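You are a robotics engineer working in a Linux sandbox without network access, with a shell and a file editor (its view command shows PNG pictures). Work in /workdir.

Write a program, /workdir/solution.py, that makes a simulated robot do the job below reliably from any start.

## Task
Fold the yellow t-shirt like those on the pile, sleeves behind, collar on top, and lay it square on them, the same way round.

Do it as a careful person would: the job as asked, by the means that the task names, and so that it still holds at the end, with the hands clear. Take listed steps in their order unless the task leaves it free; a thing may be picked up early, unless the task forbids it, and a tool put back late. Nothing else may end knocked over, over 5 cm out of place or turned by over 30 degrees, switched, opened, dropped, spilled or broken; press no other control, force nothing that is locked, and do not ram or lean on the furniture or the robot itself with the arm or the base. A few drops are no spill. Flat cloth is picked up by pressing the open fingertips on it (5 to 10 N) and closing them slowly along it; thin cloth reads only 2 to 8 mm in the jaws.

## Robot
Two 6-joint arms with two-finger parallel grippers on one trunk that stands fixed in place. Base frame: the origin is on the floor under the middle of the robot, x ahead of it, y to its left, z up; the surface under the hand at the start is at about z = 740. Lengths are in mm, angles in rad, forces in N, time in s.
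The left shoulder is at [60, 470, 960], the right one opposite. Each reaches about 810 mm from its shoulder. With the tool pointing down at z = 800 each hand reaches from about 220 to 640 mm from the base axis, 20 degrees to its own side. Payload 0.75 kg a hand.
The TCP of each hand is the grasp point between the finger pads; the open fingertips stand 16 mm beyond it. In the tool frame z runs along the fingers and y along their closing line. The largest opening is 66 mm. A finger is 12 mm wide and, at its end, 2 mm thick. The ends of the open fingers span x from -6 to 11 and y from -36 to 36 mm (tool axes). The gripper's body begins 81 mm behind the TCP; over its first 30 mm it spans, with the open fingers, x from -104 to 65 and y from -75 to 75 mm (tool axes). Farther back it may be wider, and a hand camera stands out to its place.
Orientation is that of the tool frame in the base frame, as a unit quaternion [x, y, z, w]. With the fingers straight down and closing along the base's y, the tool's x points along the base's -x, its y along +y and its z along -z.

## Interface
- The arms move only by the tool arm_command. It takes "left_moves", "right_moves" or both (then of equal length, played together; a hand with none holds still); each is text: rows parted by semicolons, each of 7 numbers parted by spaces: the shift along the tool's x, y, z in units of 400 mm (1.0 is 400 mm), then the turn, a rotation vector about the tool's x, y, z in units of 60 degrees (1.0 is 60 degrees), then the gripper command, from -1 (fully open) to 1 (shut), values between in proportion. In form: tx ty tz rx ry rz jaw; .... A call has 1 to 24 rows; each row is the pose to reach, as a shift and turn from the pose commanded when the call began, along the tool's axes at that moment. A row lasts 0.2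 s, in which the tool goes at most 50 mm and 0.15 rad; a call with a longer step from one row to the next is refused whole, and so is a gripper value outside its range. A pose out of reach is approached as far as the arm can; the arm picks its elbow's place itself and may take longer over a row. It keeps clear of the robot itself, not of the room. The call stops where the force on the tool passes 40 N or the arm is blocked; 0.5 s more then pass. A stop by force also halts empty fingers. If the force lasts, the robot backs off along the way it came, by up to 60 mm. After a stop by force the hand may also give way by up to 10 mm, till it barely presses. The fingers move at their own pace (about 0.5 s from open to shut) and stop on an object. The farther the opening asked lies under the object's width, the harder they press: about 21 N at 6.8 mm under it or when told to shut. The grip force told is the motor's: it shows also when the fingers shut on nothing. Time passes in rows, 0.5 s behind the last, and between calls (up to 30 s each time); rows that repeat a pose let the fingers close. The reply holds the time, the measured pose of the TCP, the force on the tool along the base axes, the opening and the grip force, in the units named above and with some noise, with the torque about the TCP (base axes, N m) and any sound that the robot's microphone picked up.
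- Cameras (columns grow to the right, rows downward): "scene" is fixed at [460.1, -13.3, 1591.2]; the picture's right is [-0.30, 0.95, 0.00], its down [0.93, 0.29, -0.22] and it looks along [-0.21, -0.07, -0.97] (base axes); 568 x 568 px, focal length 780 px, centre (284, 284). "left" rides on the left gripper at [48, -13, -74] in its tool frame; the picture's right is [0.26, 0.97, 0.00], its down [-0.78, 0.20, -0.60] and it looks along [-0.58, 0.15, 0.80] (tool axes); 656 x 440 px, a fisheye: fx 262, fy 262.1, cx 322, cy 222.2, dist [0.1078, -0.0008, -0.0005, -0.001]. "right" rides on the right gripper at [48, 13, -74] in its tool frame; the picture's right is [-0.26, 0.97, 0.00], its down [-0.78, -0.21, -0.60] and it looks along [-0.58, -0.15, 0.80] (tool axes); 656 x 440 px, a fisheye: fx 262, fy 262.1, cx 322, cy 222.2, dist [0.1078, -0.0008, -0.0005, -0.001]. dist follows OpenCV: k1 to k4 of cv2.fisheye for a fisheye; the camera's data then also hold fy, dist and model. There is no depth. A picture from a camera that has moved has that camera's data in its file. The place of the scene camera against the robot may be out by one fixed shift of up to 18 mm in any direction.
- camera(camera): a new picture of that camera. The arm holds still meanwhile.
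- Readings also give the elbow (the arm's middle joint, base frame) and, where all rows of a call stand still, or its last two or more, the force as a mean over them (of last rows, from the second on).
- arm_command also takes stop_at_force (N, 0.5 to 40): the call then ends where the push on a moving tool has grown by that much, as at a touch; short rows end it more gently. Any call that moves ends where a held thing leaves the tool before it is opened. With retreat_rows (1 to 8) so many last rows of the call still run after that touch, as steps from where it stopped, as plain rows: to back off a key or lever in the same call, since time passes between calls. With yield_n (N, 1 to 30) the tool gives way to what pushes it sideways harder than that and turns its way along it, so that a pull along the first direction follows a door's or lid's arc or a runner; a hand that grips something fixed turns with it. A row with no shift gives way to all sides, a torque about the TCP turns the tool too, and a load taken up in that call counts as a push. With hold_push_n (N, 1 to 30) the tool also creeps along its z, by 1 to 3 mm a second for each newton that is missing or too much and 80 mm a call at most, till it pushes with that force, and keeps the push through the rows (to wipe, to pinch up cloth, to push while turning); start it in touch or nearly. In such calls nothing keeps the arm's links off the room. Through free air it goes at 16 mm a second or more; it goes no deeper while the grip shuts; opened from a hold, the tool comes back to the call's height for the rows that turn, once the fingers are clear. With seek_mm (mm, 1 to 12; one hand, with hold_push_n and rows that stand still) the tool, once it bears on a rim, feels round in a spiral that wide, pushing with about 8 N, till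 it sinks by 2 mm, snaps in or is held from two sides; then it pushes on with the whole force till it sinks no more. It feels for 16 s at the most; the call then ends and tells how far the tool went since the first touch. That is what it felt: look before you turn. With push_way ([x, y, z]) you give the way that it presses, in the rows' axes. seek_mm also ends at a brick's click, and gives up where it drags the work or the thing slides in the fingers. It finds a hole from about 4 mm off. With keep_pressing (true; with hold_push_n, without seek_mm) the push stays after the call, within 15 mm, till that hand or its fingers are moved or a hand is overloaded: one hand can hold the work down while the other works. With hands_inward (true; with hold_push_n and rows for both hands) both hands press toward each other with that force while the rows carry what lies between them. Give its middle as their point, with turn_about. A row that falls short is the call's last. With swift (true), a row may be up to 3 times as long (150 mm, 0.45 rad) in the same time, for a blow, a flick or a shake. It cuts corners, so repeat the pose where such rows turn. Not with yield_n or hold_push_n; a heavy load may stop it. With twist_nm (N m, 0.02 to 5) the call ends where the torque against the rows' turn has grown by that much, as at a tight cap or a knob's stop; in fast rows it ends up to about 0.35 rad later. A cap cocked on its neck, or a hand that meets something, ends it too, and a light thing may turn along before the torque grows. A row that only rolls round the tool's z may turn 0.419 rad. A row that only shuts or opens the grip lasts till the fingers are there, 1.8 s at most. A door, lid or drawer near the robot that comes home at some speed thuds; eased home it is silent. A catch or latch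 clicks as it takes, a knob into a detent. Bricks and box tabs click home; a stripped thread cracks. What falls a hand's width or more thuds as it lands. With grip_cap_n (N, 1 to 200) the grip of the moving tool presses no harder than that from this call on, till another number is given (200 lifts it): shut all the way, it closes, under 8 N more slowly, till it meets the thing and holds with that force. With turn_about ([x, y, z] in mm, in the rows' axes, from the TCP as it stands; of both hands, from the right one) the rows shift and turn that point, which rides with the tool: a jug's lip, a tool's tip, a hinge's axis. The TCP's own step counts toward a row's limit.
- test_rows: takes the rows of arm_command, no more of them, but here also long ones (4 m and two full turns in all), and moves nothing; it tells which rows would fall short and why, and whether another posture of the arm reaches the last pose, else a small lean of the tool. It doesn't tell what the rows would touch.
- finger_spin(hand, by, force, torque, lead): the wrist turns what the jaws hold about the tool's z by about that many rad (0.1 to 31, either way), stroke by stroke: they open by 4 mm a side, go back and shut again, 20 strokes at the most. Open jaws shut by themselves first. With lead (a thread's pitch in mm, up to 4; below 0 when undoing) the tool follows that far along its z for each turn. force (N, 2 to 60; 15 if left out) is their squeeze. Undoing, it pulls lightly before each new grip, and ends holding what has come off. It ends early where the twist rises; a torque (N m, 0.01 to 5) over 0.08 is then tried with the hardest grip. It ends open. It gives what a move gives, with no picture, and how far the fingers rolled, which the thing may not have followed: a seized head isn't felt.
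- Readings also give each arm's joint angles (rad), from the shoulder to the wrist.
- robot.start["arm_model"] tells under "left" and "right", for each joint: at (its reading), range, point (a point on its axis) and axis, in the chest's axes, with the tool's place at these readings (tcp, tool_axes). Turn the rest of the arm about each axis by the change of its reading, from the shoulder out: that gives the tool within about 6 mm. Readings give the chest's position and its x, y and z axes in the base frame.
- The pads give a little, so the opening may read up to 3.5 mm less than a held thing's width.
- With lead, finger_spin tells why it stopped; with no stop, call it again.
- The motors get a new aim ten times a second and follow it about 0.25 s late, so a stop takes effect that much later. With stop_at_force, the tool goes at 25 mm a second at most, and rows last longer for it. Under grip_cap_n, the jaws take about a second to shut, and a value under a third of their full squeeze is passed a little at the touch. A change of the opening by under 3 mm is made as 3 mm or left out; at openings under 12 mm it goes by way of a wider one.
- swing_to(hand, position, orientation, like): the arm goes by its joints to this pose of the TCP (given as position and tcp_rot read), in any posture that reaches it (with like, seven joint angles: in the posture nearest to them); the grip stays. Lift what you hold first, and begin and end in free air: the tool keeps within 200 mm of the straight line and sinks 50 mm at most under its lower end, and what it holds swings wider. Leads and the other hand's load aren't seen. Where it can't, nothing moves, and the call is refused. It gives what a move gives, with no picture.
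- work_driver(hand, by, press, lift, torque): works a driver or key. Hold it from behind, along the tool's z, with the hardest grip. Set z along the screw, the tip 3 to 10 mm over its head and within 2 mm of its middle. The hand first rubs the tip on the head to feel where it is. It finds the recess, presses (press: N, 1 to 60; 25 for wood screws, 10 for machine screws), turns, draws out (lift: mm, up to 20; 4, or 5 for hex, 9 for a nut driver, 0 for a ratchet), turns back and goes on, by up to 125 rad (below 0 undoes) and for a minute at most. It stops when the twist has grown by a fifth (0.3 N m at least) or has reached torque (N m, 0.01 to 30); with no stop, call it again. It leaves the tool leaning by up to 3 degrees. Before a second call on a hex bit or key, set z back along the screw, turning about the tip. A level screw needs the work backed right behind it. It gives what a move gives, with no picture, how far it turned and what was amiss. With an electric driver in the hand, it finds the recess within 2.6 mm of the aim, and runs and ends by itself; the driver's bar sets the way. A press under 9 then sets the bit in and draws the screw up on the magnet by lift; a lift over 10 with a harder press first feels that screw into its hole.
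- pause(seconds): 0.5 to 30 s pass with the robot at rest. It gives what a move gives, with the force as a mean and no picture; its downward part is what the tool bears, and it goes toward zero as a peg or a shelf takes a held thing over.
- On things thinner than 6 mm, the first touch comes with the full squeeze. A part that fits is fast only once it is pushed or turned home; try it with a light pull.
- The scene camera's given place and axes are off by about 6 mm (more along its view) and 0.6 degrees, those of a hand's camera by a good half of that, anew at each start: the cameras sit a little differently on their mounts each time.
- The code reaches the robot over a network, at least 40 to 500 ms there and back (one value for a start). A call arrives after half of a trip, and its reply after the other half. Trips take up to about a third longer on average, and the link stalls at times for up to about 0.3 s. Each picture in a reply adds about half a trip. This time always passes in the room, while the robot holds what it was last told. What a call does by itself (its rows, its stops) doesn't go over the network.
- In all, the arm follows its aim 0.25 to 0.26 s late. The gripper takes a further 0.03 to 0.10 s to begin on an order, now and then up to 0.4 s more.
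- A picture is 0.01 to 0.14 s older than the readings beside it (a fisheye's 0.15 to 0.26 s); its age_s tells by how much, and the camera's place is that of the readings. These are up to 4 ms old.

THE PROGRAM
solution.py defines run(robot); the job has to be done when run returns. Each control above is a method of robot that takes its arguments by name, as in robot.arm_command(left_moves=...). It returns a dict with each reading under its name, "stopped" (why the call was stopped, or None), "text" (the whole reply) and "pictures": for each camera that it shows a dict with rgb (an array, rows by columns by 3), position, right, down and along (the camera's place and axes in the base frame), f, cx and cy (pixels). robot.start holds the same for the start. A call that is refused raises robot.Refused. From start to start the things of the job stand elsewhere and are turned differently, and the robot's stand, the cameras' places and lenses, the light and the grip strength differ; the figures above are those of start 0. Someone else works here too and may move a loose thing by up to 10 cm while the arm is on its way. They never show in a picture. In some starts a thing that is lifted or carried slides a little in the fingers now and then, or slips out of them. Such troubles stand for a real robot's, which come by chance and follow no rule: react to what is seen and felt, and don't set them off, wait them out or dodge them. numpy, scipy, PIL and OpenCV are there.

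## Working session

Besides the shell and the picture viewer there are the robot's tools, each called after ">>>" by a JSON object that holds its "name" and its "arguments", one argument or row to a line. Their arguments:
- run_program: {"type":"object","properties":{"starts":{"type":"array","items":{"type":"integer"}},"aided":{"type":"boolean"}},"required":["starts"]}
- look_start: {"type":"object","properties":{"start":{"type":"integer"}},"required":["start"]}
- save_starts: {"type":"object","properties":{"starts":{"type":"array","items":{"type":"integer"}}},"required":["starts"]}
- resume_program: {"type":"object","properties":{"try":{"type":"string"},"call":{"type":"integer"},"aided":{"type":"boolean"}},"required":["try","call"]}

Start 0 reads:
clock: 0.0
left_position: [333.8, 118.8, 981.1]
left_tcp_rot: [0.0, 1.0, 0.004, -0.003]
left_contact_force: [0.3, -0.2, -0.3]
left_moment: [0.02, 0.01, 0.01]
left_grip_width: 66.0
left_grip_force: 0.0
left_joint angles: [0.909, 0.319, 0.0, 1.403, 0.0, 1.431, 0.908]
left_elbow: [152.9, 351.0, 1226.1]
right_position: [265.9, -115.7, 1078.8]
right_tcp_rot: [0.0, 1.0, -0.005, -0.003]
right_contact_force: [0.0, -0.6, -0.3]
right_moment: [-0.01, 0.01, 0.01]
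right_grip_width: 66.0
right_grip_force: 0.1
right_joint angles: [1.044, 0.187, 0.0, 1.267, 0.0, 1.7, 1.044]
right_elbow: [117.1, -371.0, 1244.0]
chest position: [-0.0, -0.1, 960.0]
chest axes: [[1.0, 0.0, 0.0], [0.0, 1.0, 0.0], [0.0, 0.0, 1.0]]
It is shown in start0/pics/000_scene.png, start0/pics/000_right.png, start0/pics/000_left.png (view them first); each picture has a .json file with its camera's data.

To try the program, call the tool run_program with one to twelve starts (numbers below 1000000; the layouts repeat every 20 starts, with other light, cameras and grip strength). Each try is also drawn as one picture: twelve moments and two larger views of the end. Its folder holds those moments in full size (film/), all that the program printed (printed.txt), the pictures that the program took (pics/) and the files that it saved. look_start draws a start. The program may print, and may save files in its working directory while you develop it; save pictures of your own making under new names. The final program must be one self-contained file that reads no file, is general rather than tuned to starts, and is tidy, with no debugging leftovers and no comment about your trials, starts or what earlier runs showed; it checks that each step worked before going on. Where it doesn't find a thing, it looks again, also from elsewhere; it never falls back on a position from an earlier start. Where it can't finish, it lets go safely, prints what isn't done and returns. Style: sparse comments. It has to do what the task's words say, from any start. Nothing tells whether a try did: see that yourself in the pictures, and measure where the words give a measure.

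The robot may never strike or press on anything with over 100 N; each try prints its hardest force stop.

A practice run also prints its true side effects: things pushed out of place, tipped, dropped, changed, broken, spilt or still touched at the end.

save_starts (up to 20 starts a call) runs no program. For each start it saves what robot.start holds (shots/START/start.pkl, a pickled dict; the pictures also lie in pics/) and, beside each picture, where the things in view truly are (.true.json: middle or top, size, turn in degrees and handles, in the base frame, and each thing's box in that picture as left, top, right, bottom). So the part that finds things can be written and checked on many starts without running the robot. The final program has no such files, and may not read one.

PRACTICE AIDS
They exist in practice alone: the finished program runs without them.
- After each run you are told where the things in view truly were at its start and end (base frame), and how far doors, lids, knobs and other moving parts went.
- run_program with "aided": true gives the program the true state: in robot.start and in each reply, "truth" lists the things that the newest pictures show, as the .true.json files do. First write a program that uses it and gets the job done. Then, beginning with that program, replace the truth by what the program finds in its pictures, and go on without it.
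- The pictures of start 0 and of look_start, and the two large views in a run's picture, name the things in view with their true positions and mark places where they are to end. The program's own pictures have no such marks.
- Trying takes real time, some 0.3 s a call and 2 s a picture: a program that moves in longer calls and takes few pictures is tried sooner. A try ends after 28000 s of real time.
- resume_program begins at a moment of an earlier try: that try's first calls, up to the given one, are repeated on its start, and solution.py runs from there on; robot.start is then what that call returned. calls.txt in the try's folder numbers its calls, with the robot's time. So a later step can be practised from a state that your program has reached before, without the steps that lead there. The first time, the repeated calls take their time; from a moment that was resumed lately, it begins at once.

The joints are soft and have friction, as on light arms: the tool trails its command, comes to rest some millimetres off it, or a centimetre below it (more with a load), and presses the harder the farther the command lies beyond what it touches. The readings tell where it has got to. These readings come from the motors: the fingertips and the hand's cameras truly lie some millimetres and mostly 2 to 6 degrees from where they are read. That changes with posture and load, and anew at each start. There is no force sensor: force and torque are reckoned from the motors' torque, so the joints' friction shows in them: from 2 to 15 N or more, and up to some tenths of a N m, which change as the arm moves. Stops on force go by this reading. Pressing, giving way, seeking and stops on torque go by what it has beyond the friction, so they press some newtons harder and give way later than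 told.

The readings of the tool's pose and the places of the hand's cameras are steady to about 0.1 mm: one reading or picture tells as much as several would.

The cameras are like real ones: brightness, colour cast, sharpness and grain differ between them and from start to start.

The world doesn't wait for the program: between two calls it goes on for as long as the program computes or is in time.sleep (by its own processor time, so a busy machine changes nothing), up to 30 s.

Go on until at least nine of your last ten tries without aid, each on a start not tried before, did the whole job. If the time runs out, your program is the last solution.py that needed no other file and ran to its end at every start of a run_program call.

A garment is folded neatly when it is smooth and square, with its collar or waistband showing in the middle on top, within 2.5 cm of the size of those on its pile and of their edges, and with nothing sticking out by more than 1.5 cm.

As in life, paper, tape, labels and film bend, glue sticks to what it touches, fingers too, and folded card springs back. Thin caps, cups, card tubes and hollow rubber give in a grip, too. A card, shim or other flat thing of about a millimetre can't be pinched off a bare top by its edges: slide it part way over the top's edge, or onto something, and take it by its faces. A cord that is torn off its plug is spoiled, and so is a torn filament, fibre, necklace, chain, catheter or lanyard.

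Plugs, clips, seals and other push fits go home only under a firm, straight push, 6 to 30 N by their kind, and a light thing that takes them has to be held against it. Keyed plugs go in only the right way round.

```bash
cd /workdir; ls -laR . | head -50; cat start0/pics/*.json; nproc; free -g; python3 -V
```

```text
.:
total 16
drwxr-xr-x  4 agent agent 4096 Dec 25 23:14 .
drwxr-xr-x 22 root  root  4096 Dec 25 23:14 ..
drwxr-xr-x  2 agent agent 4096 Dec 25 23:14 pics
drwxr-xr-x  3 agent agent 4096 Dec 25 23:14 start0

./pics:
total 8
drwxr-xr-x 2 agent agent 4096 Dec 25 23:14 .
drwxr-xr-x 4 agent agent 4096 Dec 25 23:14 ..

./start0:
total 12
drwxr-xr-x 3 agent agent 4096 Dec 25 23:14 .
drwxr-xr-x 4 agent agent 4096 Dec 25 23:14 ..
drwxr-xr-x 2 agent agent 4096 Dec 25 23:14 pics

./start0/pics:
total 1156
drwxr-xr-x 2 agent agent   4096 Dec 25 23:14 .
drwxr-xr-x 3 agent agent   4096 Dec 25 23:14 ..
-rw-r--r-- 1 agent agent    271 Jan  1  1970 000_left.json
-rw-r--r-- 1 agent agent 389253 Jan  1  1970 000_left.png
-rw-r--r-- 1 agent agent    275 Jan  1  1970 000_right.json
-rw-r--r-- 1 agent agent 339867 Jan  1  1970 000_right.png
-rw-r--r-- 1 agent agent    195 Jan  1  1970 000_scene.json
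-rw-r--r-- 1 agent agent 429237 Jan  1  1970 000_scene.png
{"position": [285.1, 105.6, 1054.7], "right": [-0.2568, 0.9664, 0.0097], "down": [0.7792, 0.2011, 0.5936], "along": [0.5717, 0.16, -0.8047], "f": 262.0, "cx": 322.0, "cy": 222.2, "fy": 262.1, "dist": [0.1078, -0.0008, -0.0005, -0.001], "model": "fisheye", "age_s": 0.236}{"position": [218.5, -102.0, 1153.1], "right": [0.2547, 0.967, -0.0128], "down": [0.7796, -0.1976, 0.5943], "along": [0.5721, -0.1614, -0.8042], "f": 262.0, "cx": 322.0, "cy": 222.2, "fy": 262.1, "dist": [0.1078, -0.0008, -0.0005, -0.001], "model": "fisheye", "age_s": 0.228}{"position": [460.1, -13.3, 1591.2], "right": [-0.3008, 0.9537, 0.0], "down": [0.9297, 0.2933, -0.2228], "along": [-0.2125, -0.067, -0.9749], "f": 780.3, "cx": 284.0, "cy": 284.0, "age_s": 0.134}2
               total        used        free      shared  buff/cache   available
Mem:               3           0           3           0           0           3
Swap:              0           0           0
Python 3.13.15
```

View /workdir/start0/pics/000_scene.png

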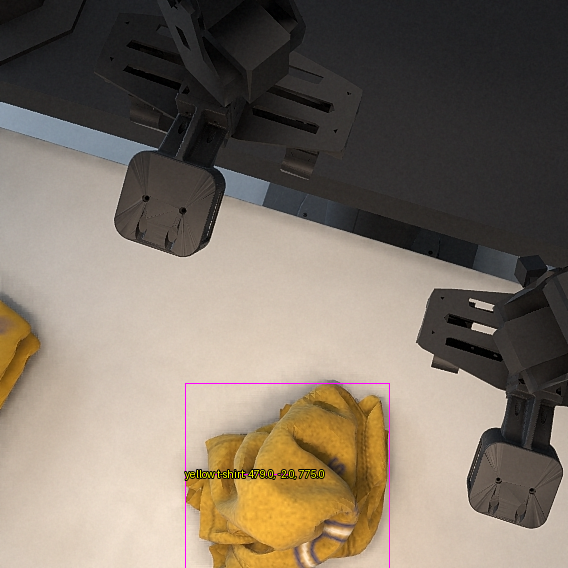

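View /workdir/start0/pics/000_left.png

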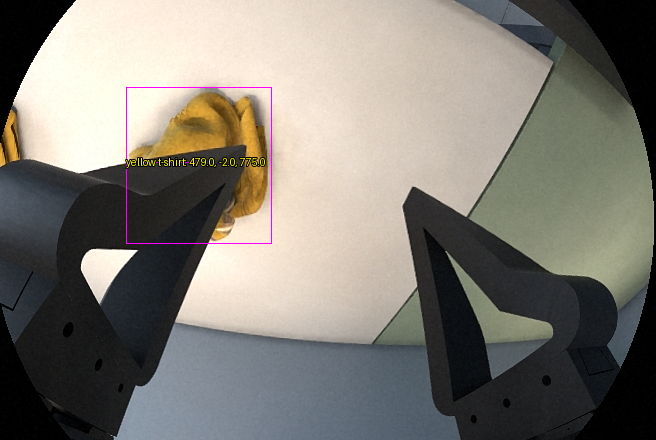

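View /workdir/start0/pics/000_right.png

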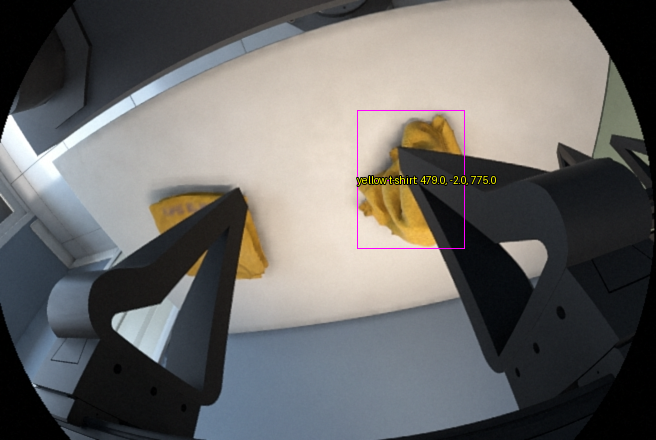

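>>> {"name": "save_starts", "arguments": {
  "starts": [0,1,2,3,4,5,6,7,8,9,10,11,12,13,14,15,16,17,18,19]
}}

```text
shots/0: start.pkl, pics/000_scene.true.json, pics/000_right.true.json, pics/000_left.true.json
shots/1: start.pkl, pics/000_scene.true.json, pics/000_right.true.json, pics/000_left.true.json
shots/2: start.pkl, pics/000_scene.true.json, pics/000_right.true.json, pics/000_left.true.json
shots/3: start.pkl, pics/000_scene.true.json, pics/000_right.true.json, pics/000_left.true.json
shots/4: start.pkl, pics/000_scene.true.json, pics/000_right.true.json, pics/000_left.true.json
shots/5: start.pkl, pics/000_scene.true.json, pics/000_right.true.json, pics/000_left.true.json
shots/6: start.pkl, pics/000_scene.true.json, pics/000_right.true.json, pics/000_left.true.json
shots/7: start.pkl, pics/000_scene.true.json, pics/000_right.true.json, pics/000_left.true.json
shots/8: start.pkl, pics/000_scene.true.json, pics/000_right.true.json, pics/000_left.true.json
shots/9: start.pkl, pics/000_scene.true.json, pics/000_right.true.json, pics/000_left.true.json
shots/10: start.pkl, pics/000_scene.true.json, pics/000_right.true.json, pics/000_left.true.json
shots/11: start.pkl, pics/000_scene.true.json, pics/000_right.true.json, pics/000_left.true.json
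shots/12: start.pkl, pics/000_scene.true.json, pics/000_right.true.json, pics/000_left.true.json
shots/13: start.pkl, pics/000_scene.true.json, pics/000_right.true.json, pics/000_left.true.json
shots/14: start.pkl, pics/000_scene.true.json, pics/000_right.true.json, pics/000_left.true.json
shots/15: start.pkl, pics/000_scene.true.json, pics/000_right.true.json, pics/000_left.true.json
shots/16: start.pkl, pics/000_scene.true.json, pics/000_right.true.json, pics/000_left.true.json
shots/17: start.pkl, pics/000_scene.true.json, pics/000_right.true.json, pics/000_left.true.json
shots/18: start.pkl, pics/000_scene.true.json, pics/000_right.true.json, pics/000_left.true.json
shots/19: start.pkl, pics/000_scene.true.json, pics/000_right.true.json, pics/000_left.true.json
```

>>> {"name": "look_start", "arguments": {
  "start": 1
}}

```text
clock: 0.0
left_position: [345.9, 74.1, 980.2]
left_tcp_rot: [0.001, 1.0, 0.005, -0.004]
left_contact_force: [0.4, -0.2, 0.6]
left_moment: [-0.01, 0.01, 0.0]
left_grip_width: 66.0
left_grip_force: 0.0
left_joint angles: [0.944, 0.48, 0.0, 1.152, 0.002, 1.522, 0.942]
left_elbow: [172.1, 314.8, 1198.1]
right_position: [425.0, -283.4, 1032.7]
right_tcp_rot: [-0.001, 1.0, -0.003, -0.005]
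right_contact_force: [0.3, 1.0, 0.6]
right_moment: [-0.02, -0.03, 0.01]
right_grip_width: 66.0
right_grip_force: 0.1
right_joint angles: [0.473, 0.182, 0.0, 1.429, 0.002, 1.545, 0.469]
right_elbow: [160.2, -418.9, 1244.0]
chest position: [-0.0, -0.1, 960.2]
chest axes: [[1.0, 0.0, 0.0], [0.0, 1.0, 0.0], [0.0, 0.0, 1.0]]
pictures: runs/002_start1/pics/000_scene.png, runs/002_start1/pics/000_right.png, runs/002_start1/pics/000_left.png
```

```bash
cd /workdir; ls shots/0 shots/0/pics; for i in 0 1 2; do cat shots/$i/pics/*.true.json; echo; done; python3 -c "
import pickle
d=pickle.load(open('shots/0/start.pkl','rb'))
for k,v in d.items():
    if k=='pictures':
        for c,p in v.items(): print(c,{a:(b.shape if a=='rgb' else b) for a,b in p.items()})
    else: print(k,':',v)
"; pip list 2>/dev/null; which gcc g++ cc clang
```

```text
shots/0:
pics
start.pkl

shots/0/pics:
000_left.json
000_left.png
000_left.true.json
000_right.json
000_right.png
000_right.true.json
000_scene.json
000_scene.png
000_scene.true.json
{"time_s": 0.0, "things": [{"name": "yellow t-shirt", "centre": [479.0, -2.0, 775.0], "corners": [[363.0, 52.0, 744.0], [505.0, -112.0, 743.0], [590.0, -52.0, 747.0], [507.0, 88.0, 750.0]], "top_z": 868.0, "own_corners": [[399.0, -7.0, 742.0], [472.0, 20.0, 741.0], [508.0, -98.0, 741.0], [410.0, 63.0, 743.0]], "lies_open": 0.17, "neck": [578.0, -42.0, 742.0], "box": [126, 87, 271, 243]}]}{"time_s": 0.0, "things": [{"name": "yellow t-shirt", "centre": [479.0, -2.0, 775.0], "corners": [[363.0, 52.0, 744.0], [505.0, -112.0, 743.0], [590.0, -52.0, 747.0], [507.0, 88.0, 750.0]], "top_z": 868.0, "own_corners": [[399.0, -7.0, 742.0], [472.0, 20.0, 741.0], [508.0, -98.0, 741.0], [410.0, 63.0, 743.0]], "lies_open": 0.17, "neck": [578.0, -42.0, 742.0], "box": [357, 110,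 464, 248]}]}{"time_s": 0.0, "things": [{"name": "yellow t-shirt", "centre": [479.0, -2.0, 775.0], "corners": [[363.0, 52.0, 744.0], [505.0, -112.0, 743.0], [590.0, -52.0, 747.0], [507.0, 88.0, 750.0]], "top_z": 868.0, "own_corners": [[399.0, -7.0, 742.0], [472.0, 20.0, 741.0], [508.0, -98.0, 741.0], [410.0, 63.0, 743.0]], "lies_open": 0.17, "neck": [578.0, -42.0, 742.0], "box": [185, 383, 389, 568]}]}
{"time_s": 0.0, "things": [{"name": "yellow t-shirt", "centre": [465.0, -5.0, 775.0], "corners": [[338.0, 13.0, 744.0], [480.0, -108.0, 746.0], [585.0, -21.0, 747.0], [466.0, 88.0, 750.0]], "top_z": 868.0, "own_corners": [[389.0, -34.0, 742.0], [452.0, 14.0, 741.0], [520.0, -89.0, 741.0], [380.0, 37.0, 743.0]], "lies_open": 0.17, "neck": [571.0, -15.0, 742.0], "box": [177, 84, 308, 277]}, {"name": "folded yellow t-shirt", "centre": [398.0, -517.0, 771.0], "size": [215.0, 244.0, 21.0], "yaw": -108.0, "tilt": 0, "foot_top_z": [761.0, 781.0], "box": [-14, 144, 1, 183]}, {"name": "folded yellow t-shirt", "centre": [407.0, -516.0, 750.0], "size": [215.0, 244.0, 21.0], "yaw": -111.0, "tilt": 0, "foot_top_z": [738.0, 762.0], "box": [-14, 75, 24, 182]}]}{"time_s": 0.0, "things": [{"name": "yellow t-shirt", "centre": [465.0, -5.0, 775.0], "corners": [[338.0, 13.0, 744.0], [480.0, -108.0, 746.0], [585.0, -21.0, 747.0], [466.0, 88.0, 750.0]], "top_z": 868.0, "own_corners": [[389.0, -34.0, 742.0], [452.0, 14.0, 741.0], [520.0, -89.0, 741.0], [380.0, 37.0, 743.0]], "lies_open": 0.17, "neck": [571.0, -15.0, 742.0], "box": [441, -35, 624, 172]}, {"name": "folded yellow t-shirt", "centre": [398.0, -517.0, 771.0], "size": [215.0, 244.0, 21.0], "yaw": -108.0, "tilt": 0, "foot_top_z": [761.0, 781.0], "box": [78, 9, 253, 193]}, {"name": "folded yellow t-shirt", "centre": [407.0, -516.0, 750.0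], "size": [215.0, 244.0, 21.0], "yaw": -111.0, "tilt": 0, "foot_top_z": [738.0, 762.0], "box": [214, 33, 256, 185]}]}{"time_s": 0.0, "things": [{"name": "yellow t-shirt", "centre": [465.0, -5.0, 775.0], "corners": [[338.0, 13.0, 744.0], [480.0, -108.0, 746.0], [585.0, -21.0, 747.0], [466.0, 88.0, 750.0]], "top_z": 868.0, "own_corners": [[389.0, -34.0, 742.0], [452.0, 14.0, 741.0], [520.0, -89.0, 741.0], [380.0, 37.0, 743.0]], "lies_open": 0.17, "neck": [571.0, -15.0, 742.0], "box": [302, 298, 471, 508]}, {"name": "folded yellow t-shirt", "centre": [398.0, -517.0, 771.0], "size": [215.0, 244.0, 21.0], "yaw": -108.0, "tilt": 0, "foot_top_z": [761.0, 781.0], "box": [0, 537, 20, 568]}, {"name": "folded yellow t-shirt", "centre": [407.0, -516.0, 750.0], "size": [215.0, 244.0, 21.0], "yaw": -111.0, "tilt": 0, "foot_top_z": [738.0, 762.0], "box": [16, 538, 37, 560]}]}
{"time_s": 0.0, "things": [{"name": "yellow t-shirt", "centre": [393.0, -13.0, 775.0], "corners": [[276.0, 39.0, 744.0], [380.0, -116.0, 746.0], [504.0, -60.0, 747.0], [419.0, 77.0, 750.0]], "top_z": 868.0, "own_corners": [[313.0, -20.0, 742.0], [385.0, 9.0, 741.0], [424.0, -108.0, 741.0], [323.0, 51.0, 743.0]], "lies_open": 0.17, "neck": [492.0, -51.0, 742.0], "box": [169, 82, 289, 220]}, {"name": "folded yellow t-shirt", "centre": [425.0, -337.0, 771.0], "size": [215.0, 244.0, 21.0], "yaw": -100.0, "tilt": 0, "foot_top_z": [761.0, 781.0], "box": [15, 77, 119, 182]}, {"name": "folded yellow t-shirt", "centre": [435.0, -341.0, 750.0], "size": [215.0, 244.0, 21.0], "yaw": -103.0, "tilt": 0, "foot_top_z": [738.0, 762.0], "box": [31, 78, 129, 173]}]}{"time_s": 0.0, "things": [{"name": "yellow t-shirt", "centre": [393.0, -13.0, 775.0], "corners": [[276.0, 39.0, 744.0], [380.0, -116.0, 746.0], [504.0, -60.0, 747.0], [419.0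, 77.0, 750.0]], "top_z": 868.0, "own_corners": [[313.0, -20.0, 742.0], [385.0, 9.0, 741.0], [424.0, -108.0, 741.0], [323.0, 51.0, 743.0]], "lies_open": 0.17, "neck": [492.0, -51.0, 742.0], "box": [352, 66, 473, 210]}, {"name": "folded yellow t-shirt", "centre": [425.0, -337.0, 771.0], "size": [215.0, 244.0, 21.0], "yaw": -100.0, "tilt": 0, "foot_top_z": [761.0, 781.0], "box": [176, 141, 301, 251]}, {"name": "folded yellow t-shirt", "centre": [435.0, -341.0, 750.0], "size": [215.0, 244.0, 21.0], "yaw": -103.0, "tilt": 0, "foot_top_z": [738.0, 762.0], "box": [190, 140, 304, 246]}]}{"time_s": 0.0, "things": [{"name": "yellow t-shirt", "centre": [393.0, -13.0, 775.0], "corners": [[276.0, 39.0, 744.0], [380.0, -116.0, 746.0], [504.0, -60.0, 747.0], [419.0, 77.0, 750.0]], "top_z": 868.0, "own_corners": [[313.0, -20.0, 742.0], [385.0, 9.0, 741.0], [424.0, -108.0, 741.0], [323.0, 51.0, 743.0]], "lies_open": 0.17, "neck": [492.0, -51.0, 742.0], "box": [128, 366, 343, 546]}, {"name": "folded yellow t-shirt", "centre": [425.0, -337.0, 771.0], "size": [215.0, 244.0, 21.0], "yaw": -100.0, "tilt": 0, "foot_top_z": [761.0, 781.0], "box": [0, 224, 90, 414]}, {"name": "folded yellow t-shirt", "centre": [435.0, -341.0, 750.0], "size": [215.0, 244.0, 21.0], "yaw": -103.0, "tilt": 0, "foot_top_z": [738.0, 762.0], "box": [0, 317, 95, 432]}]}
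stopped : None
text : clock: 0.0
left_position: [333.8, 118.8, 981.1]
left_tcp_rot: [0.0, 1.0, 0.004, -0.003]
left_contact_force: [0.3, -0.2, -0.3]
left_moment: [0.02, 0.01, 0.01]
left_grip_width: 66.0
left_grip_force: 0.0
left_joint angles: [0.909, 0.319, 0.0, 1.403, 0.0, 1.431, 0.908]
left_elbow: [152.9, 351.0, 1226.1]
right_position: [265.9, -115.7, 1078.8]
right_tcp_rot: [0.0, 1.0, -0.005, -0.003]
right_contact_force: [0.0, -0.6, -0.3]
right_moment: [-0.01, 0.01, 0.01]
right_grip_width: 66.0
right_grip_force: 0.1
right_joint angles: [1.044, 0.187, 0.0, 1.267, 0.0, 1.7, 1.044]
right_elbow: [117.1, -371.0, 1244.0]
chest position: [-0.0, -0.1, 960.0]
chest axes: [[1.0, 0.0, 0.0], [0.0, 1.0, 0.0], [0.0, 0.0, 1.0]]
clock : 0.0
left_position : [333.8, 118.8, 981.1]
left_tcp_rot : [0.0, 1.0, 0.004, -0.003]
left_contact_force : [0.3, -0.2, -0.3]
left_moment : [0.02, 0.01, 0.01]
left_grip_width : 66.0
left_grip_force : 0.0
left_joint angles : [0.909, 0.319, 0.0, 1.403, 0.0, 1.431, 0.908]
left_elbow : [152.9, 351.0, 1226.1]
right_position : [265.9, -115.7, 1078.8]
right_tcp_rot : [0.0, 1.0, -0.005, -0.003]
right_contact_force : [0.0, -0.6, -0.3]
right_moment : [-0.01, 0.01, 0.01]
right_grip_width : 66.0
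right_grip_force : 0.1
right_joint angles : [1.044, 0.187, 0.0, 1.267, 0.0, 1.7, 1.044]
right_elbow : [117.1, -371.0, 1244.0]
chest position : [-0.0, -0.1, 960.0]
chest axes : [[1.0, 0.0, 0.0], [0.0, 1.0, 0.0], [0.0, 0.0, 1.0]]
scene {'position': array([ 460.1,  -13.3, 1591.2]), 'right': array([-0.3008,  0.9537,  0.    ]), 'down': array([ 0.9297,  0.2933, -0.2228]), 'along': array([-0.2125, -0.067 , -0.9749]), 'f': 780.3, 'cx': 284.0, 'cy': 284.0, 'age_s': 0.134, 'rgb': (568, 568, 3)}
right {'position': array([ 218.5, -102. , 1153.1]), 'right': array([ 0.2547,  0.967 , -0.0128]), 'down': array([ 0.7796, -0.1976,  0.5943]), 'along': array([ 0.5721, -0.1614, -0.8042]), 'f': 262.0, 'cx': 322.0, 'cy': 222.2, 'fy': 262.1, 'dist': array([ 0.1078, -0.0008, -0.0005, -0.001 ]), 'model': 'fisheye', 'age_s': 0.228, 'rgb': (440, 656, 3)}
left {'position': array([ 285.1,  105.6, 1054.7]), 'right': array([-0.2568,  0.9664,  0.0097]), 'down': array([0.7792, 0.2011, 0.5936]), 'along': array([ 0.5717,  0.16  , -0.8047]), 'f': 262.0, 'cx': 322.0, 'cy': 222.2, 'fy': 262.1, 'dist': array([ 0.1078, -0.0008, -0.0005, -0.001 ]), 'model': 'fisheye', 'age_s': 0.236, 'rgb': (440, 656, 3)}
arm_model : {'left': {'at': [0.90897, 0.31974, 0.0, 1.40255, -0.00052, 1.43065, 0.9074], 'range': [[-3.05433, 3.05433], [-1.81514, 1.22173], [0.0, 0.0], [0.03491, 3.10669], [-3.05433, 3.05433], [-1.8326, 2.19911], [-3.05433, 3.05433]], 'point': [[60.0, 470.0, -48.0], [60.0, 470.0, 0.0], [60.0, 470.0, 0.0], [152.7, 351.0, 266.1], [274.2, 195.1, 235.9], [335.0, 117.1, 220.8], [334.3, 118.1, 116.0]], 'axis': [[0.0, 0.0, -1.0], [0.7888, 0.6146, 0.0], [0.0, 0.0, 0.0], [0.7888, 0.6146, 0.0], [-0.6076, 0.7798, 0.151], [0.7889, 0.6145, 0.0005], [0.0066, -0.0093, 0.9999]], 'slides': [False, False, False, False, False, False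, False], 'tcp': [333.7, 118.9, 21.1], 'tool_axes': [[-1.0, 0.0008, 0.0058], [0.0008, 1.0, 0.0093], [-0.0058, 0.0093, -0.9999]]}, 'right': {'at': [1.04458, 0.18675, 0.0, 1.26781, 0.00035, 1.6996, 1.04441], 'range': [[-3.05433, 3.05433], [-1.81514, 1.22173], [0.0, 0.0], [0.03491, 3.10669], [-3.05433, 3.05433], [-1.8326, 2.19911], [-3.05433, 3.05433]], 'point': [[60.0, -470.0, -48.1], [60.0, -470.0, 0.0], [60.0, -470.0, 0.0], [117.4, -371.3, 283.7], [217.1, -199.5, 306.9], [267.0, -113.6, 318.6], [266.4, -114.7, 213.8]], 'axis': [[0.0, 0.0, 1.0], [-0.8647, 0.5023, 0.0], [0.0, 0.0, 0.0], [-0.8647, 0.5023, 0.0], [0.4989, 0.8588, 0.1161], [-0.8647, 0.5023, 0.0003], [-0.0065, -0.0106, -0.9999]], 'slides': [False, False, False, False, False, False, False], 'tcp': [265.8, -115.7, 118.8], 'tool_axes': [[-1.0, 0.0006, 0.0057], [0.0005, 0.9999, -0.0106], [-0.0057, -0.0106, -0.9999]]}}which: no gcc in (/usr/local/sbin:/usr/local/bin:/usr/sbin:/usr/bin:/sbin:/bin)
which: no g++ in (/usr/local/sbin:/usr/local/bin:/usr/sbin:/usr/bin:/sbin:/bin)
which: no cc in (/usr/local/sbin:/usr/local/bin:/usr/sbin:/usr/bin:/sbin:/bin)
which: no clang in (/usr/local/sbin:/usr/local/bin:/usr/sbin:/usr/bin:/sbin:/bin)
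```

```bash
cd /workdir; mkdir -p v; python3 -c "
import pickle,numpy as np,cv2
for cam in ['scene','left','right']:
  ims=[]
  for i in range(20):
    d=pickle.load(open(f'shots/{i}/start.pkl','rb'))
    im=np.array(d['pictures'][cam]['rgb'])[:,:,::-1].copy()
    im=cv2.resize(im,(380,380) if cam=='scene' else (400,268),interpolation=cv2.INTER_AREA)
    cv2.putText(im,str(i),(5,25),0,0.8,(0,0,255),2)
    ims.append(im)
  cv2.imwrite(f'v/all_{cam}.png',np.vstack([np.hstack(ims[r*5:r*5+5]) for r in range(4)]))
"
```

```text
(no output)
```

View /workdir/v/all_scene.png

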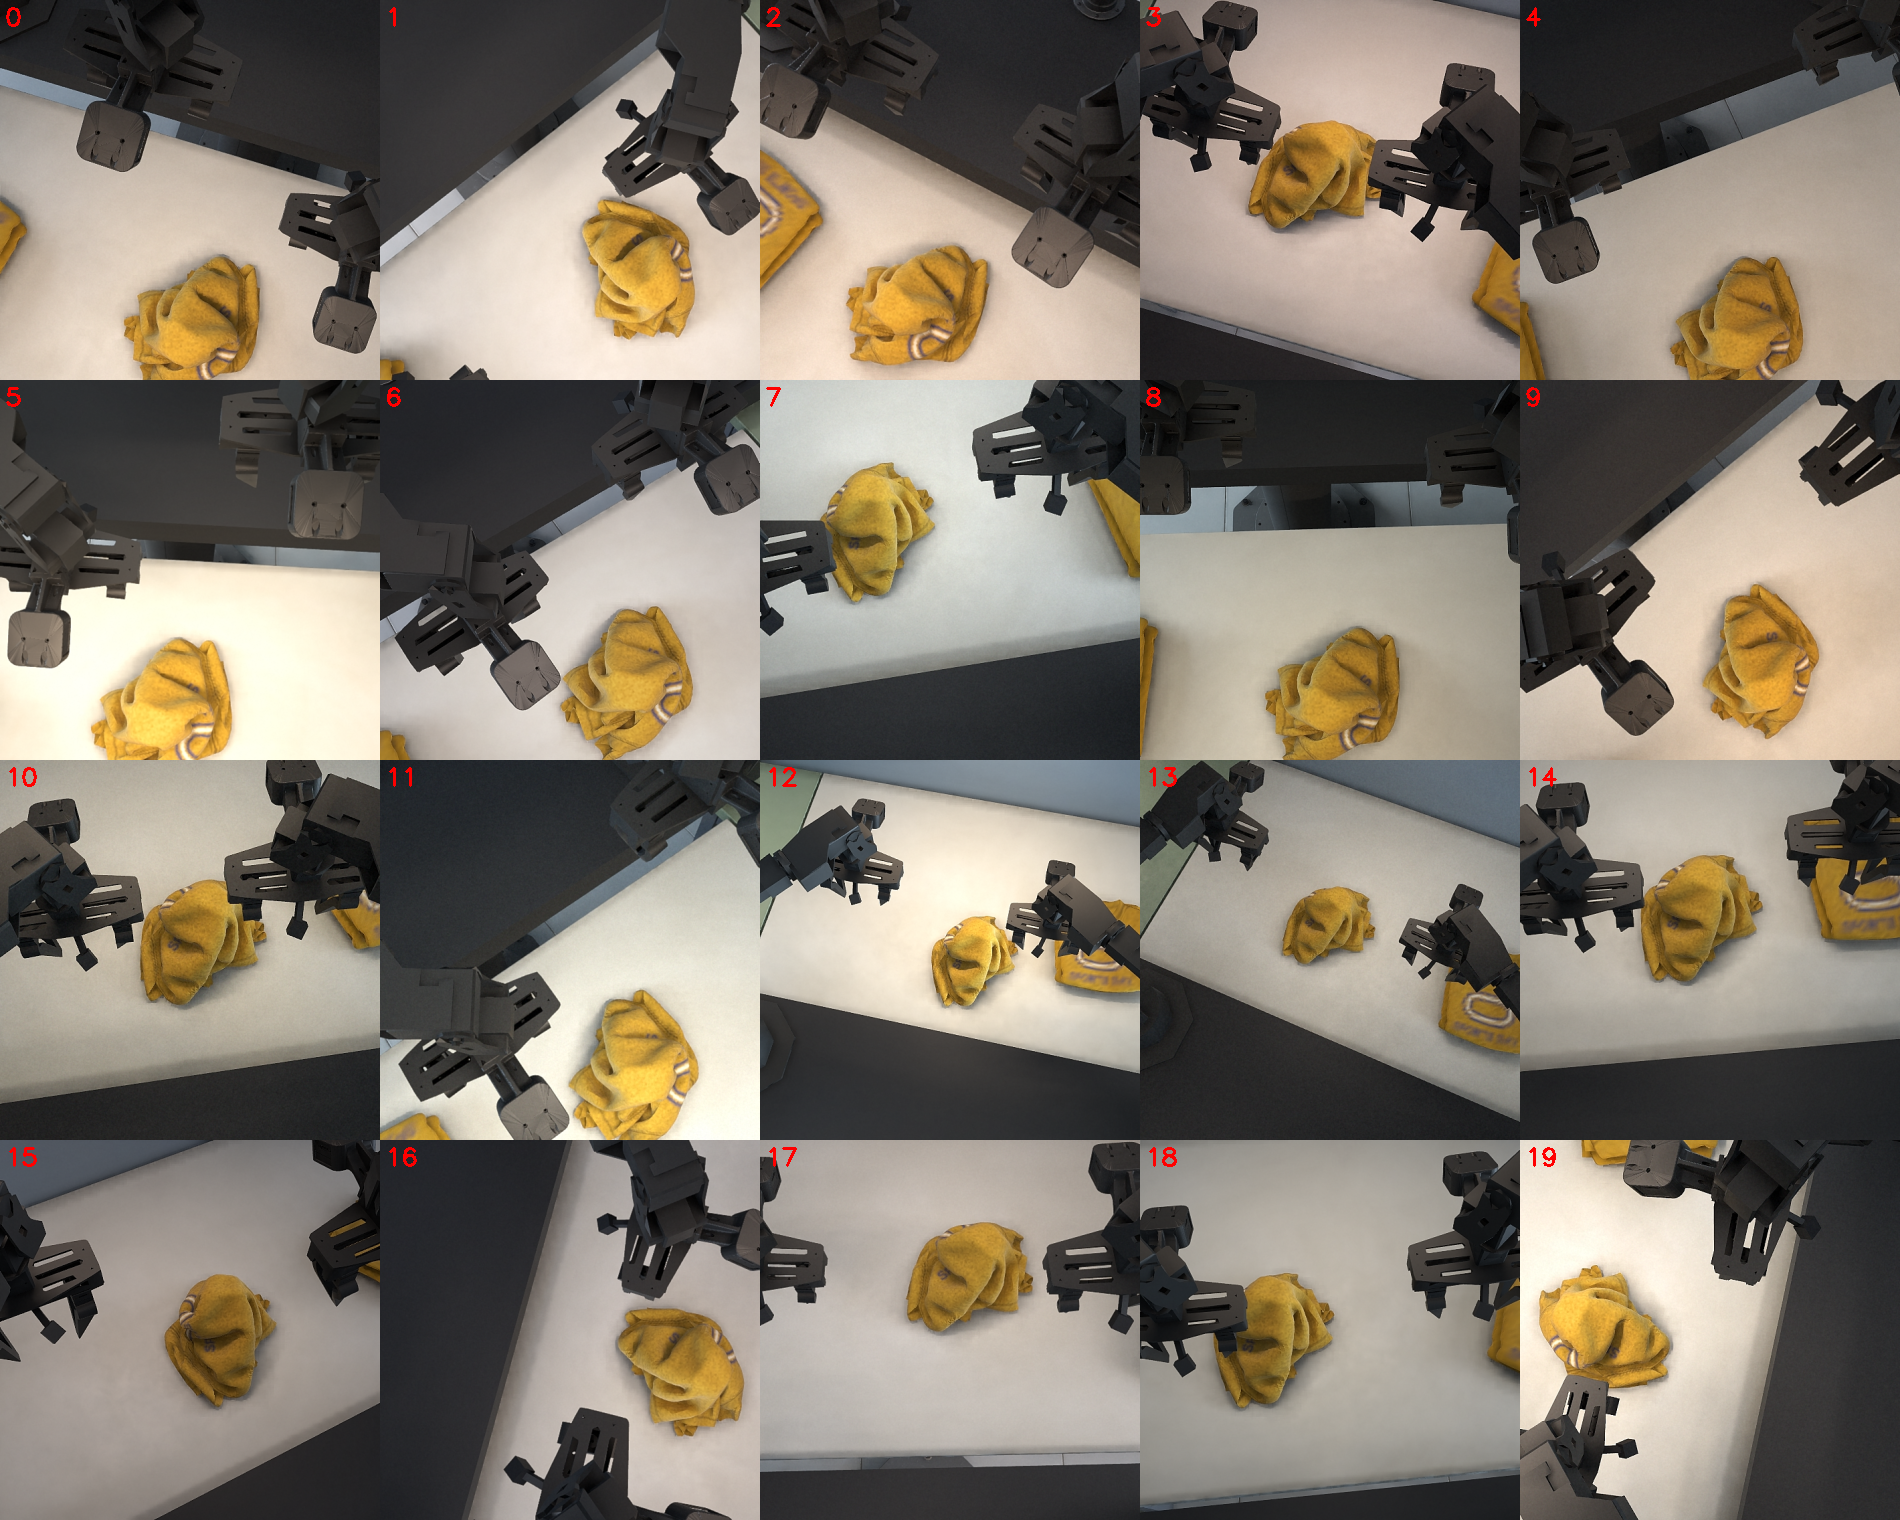

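View /workdir/v/all_right.png

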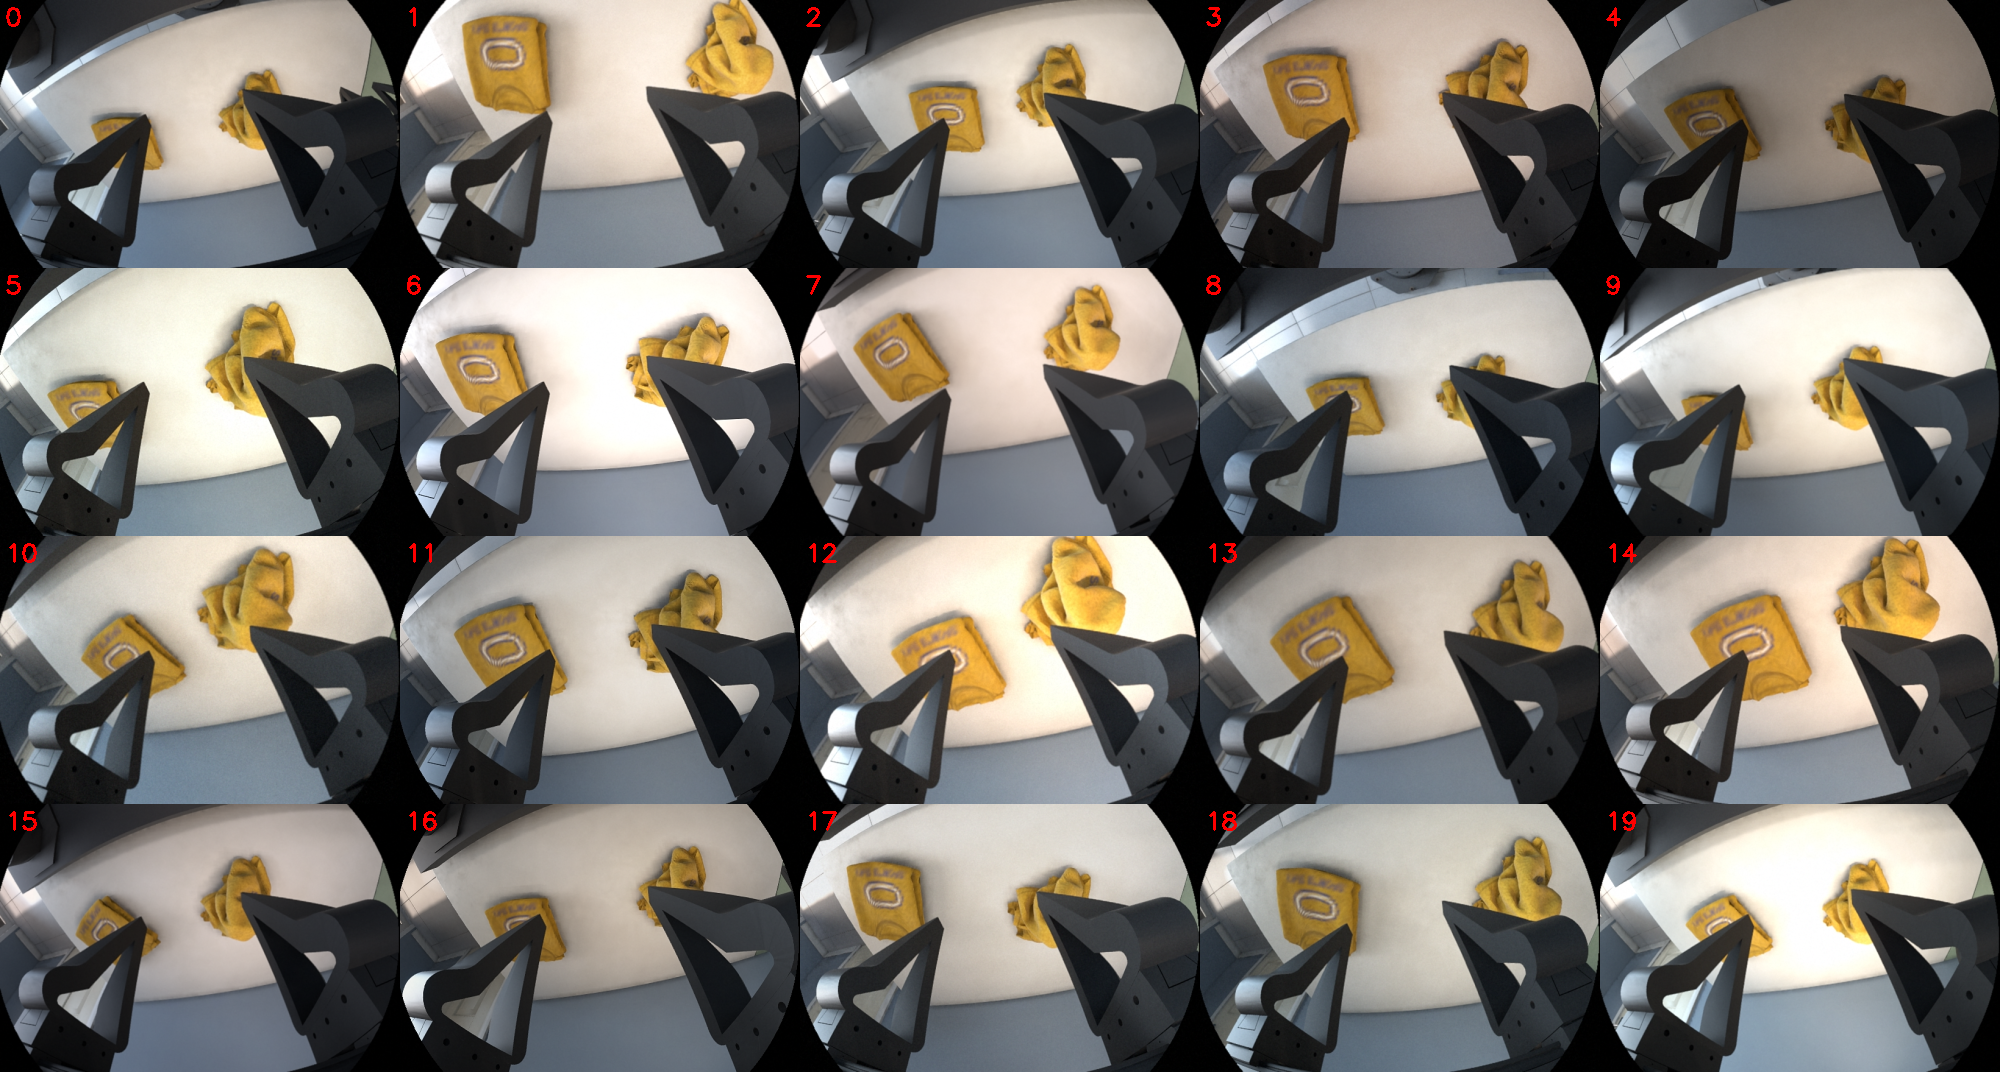

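```bash
cd /workdir; python3 -c "
import json,glob,pickle,numpy as np
for i in range(20):
    th={}
    for c in ['scene','left','right']:
        for t in json.load(open(f'shots/{i}/pics/000_{c}.true.json'))['things']:
            th[(t['name'],t['centre'][2])]=t
    d=pickle.load(open(f'shots/{i}/start.pkl','rb'))
    s=d['pictures']['scene']
    out=f'{i:2d} '
    for k,t in th.items():
        if k[0]=='yellow t-shirt':
            v=np.array(t['neck'])-t['centre']
            out+=f\" shirt {t['centre']} ang {np.degrees(np.arctan2(v[1],v[0])):.0f} r {np.hypot(*v[:2]):.0f} top {t['top_z']}\"
        else: out+=f\" | {k[0][:6]} {t['centre']} yaw {t.get('yaw')} {t.get('size')}\"
    print(out); print('      cam',s['position'],s['along'],s['f'],s['rgb'].shape, d['left_position'],d['right_position'],d['chest position'])
"; python3 -c "
import numpy,scipy,cv2,PIL;print(numpy.__version__,scipy.__version__,cv2.__version__,PIL.__version__)
import pkgutil;print(sorted(m.name for m in pkgutil.iter_modules() if 'site-packages' in str(m.module_finder)))"
```

```text
 0  shirt [479.0, -2.0, 775.0] ang -22 r 107 top 868.0
      cam [ 460.1  -13.3 1591.2] [-0.2125 -0.067  -0.9749] 780.3 (568, 568, 3) [333.8, 118.8, 981.1] [265.9, -115.7, 1078.8] [-0.0, -0.1, 960.0]
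 1  shirt [465.0, -5.0, 775.0] ang -5 r 106 top 868.0 | folded [398.0, -517.0, 771.0] yaw -108.0 [215.0, 244.0, 21.0] | folded [407.0, -516.0, 750.0] yaw -111.0 [215.0, 244.0, 21.0]
      cam [ 380.3  -78.  1616.6] [-0.1015  0.0807 -0.9916] 780.3 (568, 568, 3) [345.9, 74.1, 980.2] [425.0, -283.4, 1032.7] [-0.0, -0.1, 960.2]
 2  shirt [393.0, -13.0, 775.0] ang -21 r 106 top 868.0 | folded [425.0, -337.0, 771.0] yaw -100.0 [215.0, 244.0, 21.0] | folded [435.0, -341.0, 750.0] yaw -103.0 [215.0, 244.0, 21.0]
      cam [ 478.3   86.4 1550.3] [-0.3243 -0.1835 -0.928 ] 780.3 (568, 568, 3) [266.5, 115.0, 1076.9] [263.3, -121.8, 1092.7] [-0.0, 0.1, 960.0]
 3  shirt [466.0, 107.0, 775.0] ang -40 r 107 top 868.0 | folded [399.0, -302.0, 771.0] yaw -104.0 [215.0, 244.0, 21.0] | folded [409.0, -304.0, 750.0] yaw -107.0 [215.0, 244.0, 21.0]
      cam [ 132.    -4.2 1567. ] [ 0.3496  0.0969 -0.9319] 780.3 (568, 568, 3) [368.5, 197.6, 1002.0] [348.2, -63.6, 1009.1] [0.2, -0.1, 960.0]
 4  shirt [544.0, 57.0, 775.0] ang -44 r 107 top 868.0 | folded [466.0, -347.0, 771.0] yaw -94.0 [215.0, 244.0, 21.0] | folded [475.0, -347.0, 750.0] yaw -96.0 [215.0, 244.0, 21.0]
      cam [5.5230e+02 7.0000e-01 1.5837e+03] [-0.2618  0.1079 -0.9591] 780.3 (568, 568, 3) [328.4, 259.0, 1069.0] [343.4, -84.5, 1014.7] [0.1, -0.0, 960.0]
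 5  shirt [447.0, 14.0, 775.0] ang -23 r 106 top 867.0 | folded [479.0, -408.0, 771.0] yaw -99.0 [215.0, 244.0, 21.0] | folded [489.0, -412.0, 750.0] yaw -102.0 [215.0, 244.0, 21.0]
      cam [ 546.5   45.4 1552.1] [-0.3723 -0.0232 -0.9278] 780.3 (568, 568, 3) [259.5, 129.8, 1097.6] [342.5, -88.7, 979.9] [0.0, -0.0, 959.9]
 6  shirt [463.0, 68.0, 775.0] ang -50 r 107 top 867.0 | folded [417.0, -376.0, 771.0] yaw -101.0 [215.0, 244.0, 21.0] | folded [427.0, -379.0, 750.0] yaw -104.0 [215.0, 244.0, 21.0]
      cam [ 515.8  -76.6 1558.9] [-0.3032  0.1989 -0.9319] 780.3 (568, 568, 3) [312.2, 168.6, 1050.5] [343.9, -83.2, 980.2] [-0.1, -0.1, 959.9]
 7  shirt [430.0, -3.0, 775.0] ang -18 r 106 top 867.0 | folded [391.0, -498.0, 771.0] yaw -81.0 [215.0, 244.0, 21.0] | folded [402.0, -486.0, 750.0] yaw -84.0 [215.0, 244.0, 21.0]
      cam [ 151.   -95.9 1600.4] [ 0.2074 -0.0312 -0.9778] 780.3 (568, 568, 3) [282.8, 67.1, 1069.0] [351.4, -227.5, 1075.4] [0.0, 0.1, 960.0]
 8  shirt [528.0, 80.0, 775.0] ang -40 r 107 top 868.0 | folded [498.0, -317.0, 771.0] yaw -96.0 [215.0, 244.0, 21.0]
      cam [ 550.    78.1 1580.8] [-0.2775  0.0084 -0.9607] 780.3 (568, 568, 3) [342.1, 241.0, 1077.0] [281.7, -69.3, 1071.1] [-0.1, 0.2, 960.1]
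 9  shirt [482.0, 53.0, 775.0] ang -32 r 107 top 868.0
      cam [ 358.5   59.4 1606.6] [-0.0426  0.0356 -0.9985] 780.3 (568, 568, 3) [337.1, 248.5, 1104.3] [286.4, -42.4, 1048.6] [-0.1, 0.1, 960.0]
10  shirt [401.0, -36.0, 775.0] ang -42 r 106 top 867.0 | folded [469.0, -354.0, 771.0] yaw -71.0 [215.0, 244.0, 21.0] | folded [478.0, -341.0, 750.0] yaw -74.0 [215.0, 244.0, 21.0]
      cam [ 110.    22.1 1574.7] [ 0.3036 -0.0443 -0.9518] 780.3 (568, 568, 3) [336.1, 112.3, 981.1] [329.0, -130.0, 1011.2] [-0.1, 0.1, 960.0]
11  shirt [450.0, 88.0, 775.0] ang -38 r 106 top 868.0 | folded [415.0, -292.0, 771.0] yaw -92.0 [215.0, 244.0, 21.0] | folded [424.0, -291.0, 750.0] yaw -95.0 [215.0, 244.0, 21.0]
      cam [ 484.1  -67.7 1559.1] [-0.2889  0.2139 -0.9332] 780.3 (568, 568, 3) [297.5, 191.4, 1103.7] [347.5, -65.5, 979.5] [-0.1, 0.0, 960.0]
12  shirt [382.0, 55.0, 775.0] ang -13 r 106 top 867.0 | folded [476.0, -235.0, 771.0] yaw -83.0 [215.0, 244.0, 21.0] | folded [488.0, -225.0, 750.0] yaw -86.0 [215.0, 244.0, 21.0]
      cam [-6.1700e+01  2.0000e-01  1.8824e+03] [ 0.3785  0.0846 -0.9217] 780.3 (568, 568, 3) [334.7, 251.4, 1073.0] [344.4, -81.8, 980.4] [0.2, -0.1, 960.0]
13  shirt [445.0, 217.0, 775.0] ang -27 r 107 top 868.0 | folded [425.0, -195.0, 771.0] yaw -82.0 [215.0, 244.0, 21.0] | folded [437.0, -184.0, 750.0] yaw -85.0 [215.0, 244.0, 21.0]
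      cam [ -22.5    7.7 1907.4] [ 0.3375  0.1442 -0.9302] 780.3 (568, 568, 3) [365.7, 369.5, 1079.0] [351.6, -38.0, 979.0] [0.1, -0.1, 960.1]
14  shirt [416.0, -13.0, 775.0] ang -32 r 107 top 867.0 | folded [460.0, -315.0, 771.0] yaw -87.0 [215.0, 244.0, 21.0] | folded [471.0, -308.0, 750.0] yaw -89.0 [215.0, 244.0, 21.0]
      cam [ 125.   -19.7 1581.2] [ 0.2735 -0.0212 -0.9616] 780.3 (568, 568, 3) [336.0, 113.4, 980.0] [372.4, -190.8, 981.7] [-0.0, 0.1, 960.0]
15  shirt [414.0, -48.0, 775.0] ang -26 r 107 top 868.0
      cam [  57.1  171.2 1564.1] [ 0.4153 -0.2104 -0.885 ] 780.3 (568, 568, 3) [365.8, 202.6, 1051.7] [261.1, -125.8, 1075.4] [-0.1, 0.0, 960.0]
16  shirt [450.0, 26.0, 775.0] ang -27 r 107 top 868.0
      cam [ 301.  -102.  1610.4] [-0.0417  0.1687 -0.9848] 780.3 (568, 568, 3) [333.8, 118.5, 1022.9] [313.7, -165.2, 1091.3] [-0.0, -0.1, 960.1]
17  shirt [498.0, -98.0, 775.0] ang -50 r 107 top 867.0 | folded [395.0, -525.0, 771.0] yaw -110.0 [215.0, 244.0, 21.0] | folded [405.0, -523.0, 750.0] yaw -112.0 [215.0, 244.0, 21.0]
      cam [ 181.1  -43.9 1595.8] [ 0.2634 -0.0046 -0.9647] 767.3 (568, 568, 3) [389.3, 152.9, 980.0] [353.6, -223.5, 1046.0] [0.1, -0.0, 960.0]
18  shirt [444.0, 22.0, 775.0] ang -21 r 106 top 867.0 | folded [420.0, -462.0, 771.0] yaw -115.0 [215.0, 244.0, 21.0] | folded [430.0, -457.0, 750.0] yaw -118.0 [215.0, 244.0, 21.0]
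      cam [ 104.6  -43.7 1573.3] [ 0.3873 -0.0391 -0.9211] 780.3 (568, 568, 3) [340.9, 94.7, 980.0] [354.4, -221.5, 1010.9] [0.1, -0.1, 960.0]
19  shirt [456.0, 15.0, 775.0] ang -17 r 107 top 868.0
      cam [ 263.2   53.6 1610.3] [ 0.0205 -0.0956 -0.9952] 780.3 (568, 568, 3) [386.8, 158.7, 980.7] [263.9, -119.4, 1072.8] [0.0, 0.0, 959.7]
2.3.5 1.16.1 4.12.0 12.3.0
['OpenGL', 'PIL', 'absl', 'etils', 'fsspec', 'glfw', 'importlib_resources', 'mujoco', 'numpy', 'scipy', 'typing_extensions', 'zipp']
```

```bash
cd /workdir; cat > solution.py <<'EOF'
import time, numpy as np
from scipy.spatial.transform import Rotation as Rot

def run(robot):
    print([m for m in dir(robot) if not m.startswith('_')])
    s = robot.start
    cmd = {h: (np.array(s[h+'_position']), Rot.from_quat(s[h+'_tcp_rot'])) for h in ('left','right')}
    def move(goals, jaw):
        n = 1
        for h,(p,r) in goals.items():
            n = max(n, int(np.ceil(np.linalg.norm(p-cmd[h][0])/45)), int(np.ceil((cmd[h][1].inv()*r).magnitude()/0.14)))
        kw = {}
        for h,(p,r) in goals.items():
            d = cmd[h][1].inv().apply(p-cmd[h][0])/400; w = (cmd[h][1].inv()*r).as_rotvec()/(np.pi/3)
            kw[h+'_moves'] = ';'.join(' '.join(f'{v:.5f}' for v in [*(d*k/n), *(w*k/n), jaw]) for k in range(1,n+1))
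            cmd[h] = (np.array(p,float), r)
        t=time.time(); r = robot.arm_command(**kw); print('real', time.time()-t, n, list(r.get('pictures',{}))); print(r['text'])
        return r
    down = Rot.from_quat([0,1,0,0])
    r = move({'left':(np.array([330,480,1100.]),down),'right':(np.array([330,-400,1100.]),down)}, -1)
    print({k:v for k,v in r.items() if k not in ('pictures','text')})
    for c in ('scene','left','right'):
        t=time.time(); r = robot.camera(camera=c); print('real', time.time()-t, r['text'], list(r))
    t=time.time(); r=robot.pause(seconds=5); print('real', time.time()-t, r['text'])
    print(robot.test_rows(left_moves='0 -1.5 0.5 0 0 0 -1'))
EOF
```

```text
(no output)
```

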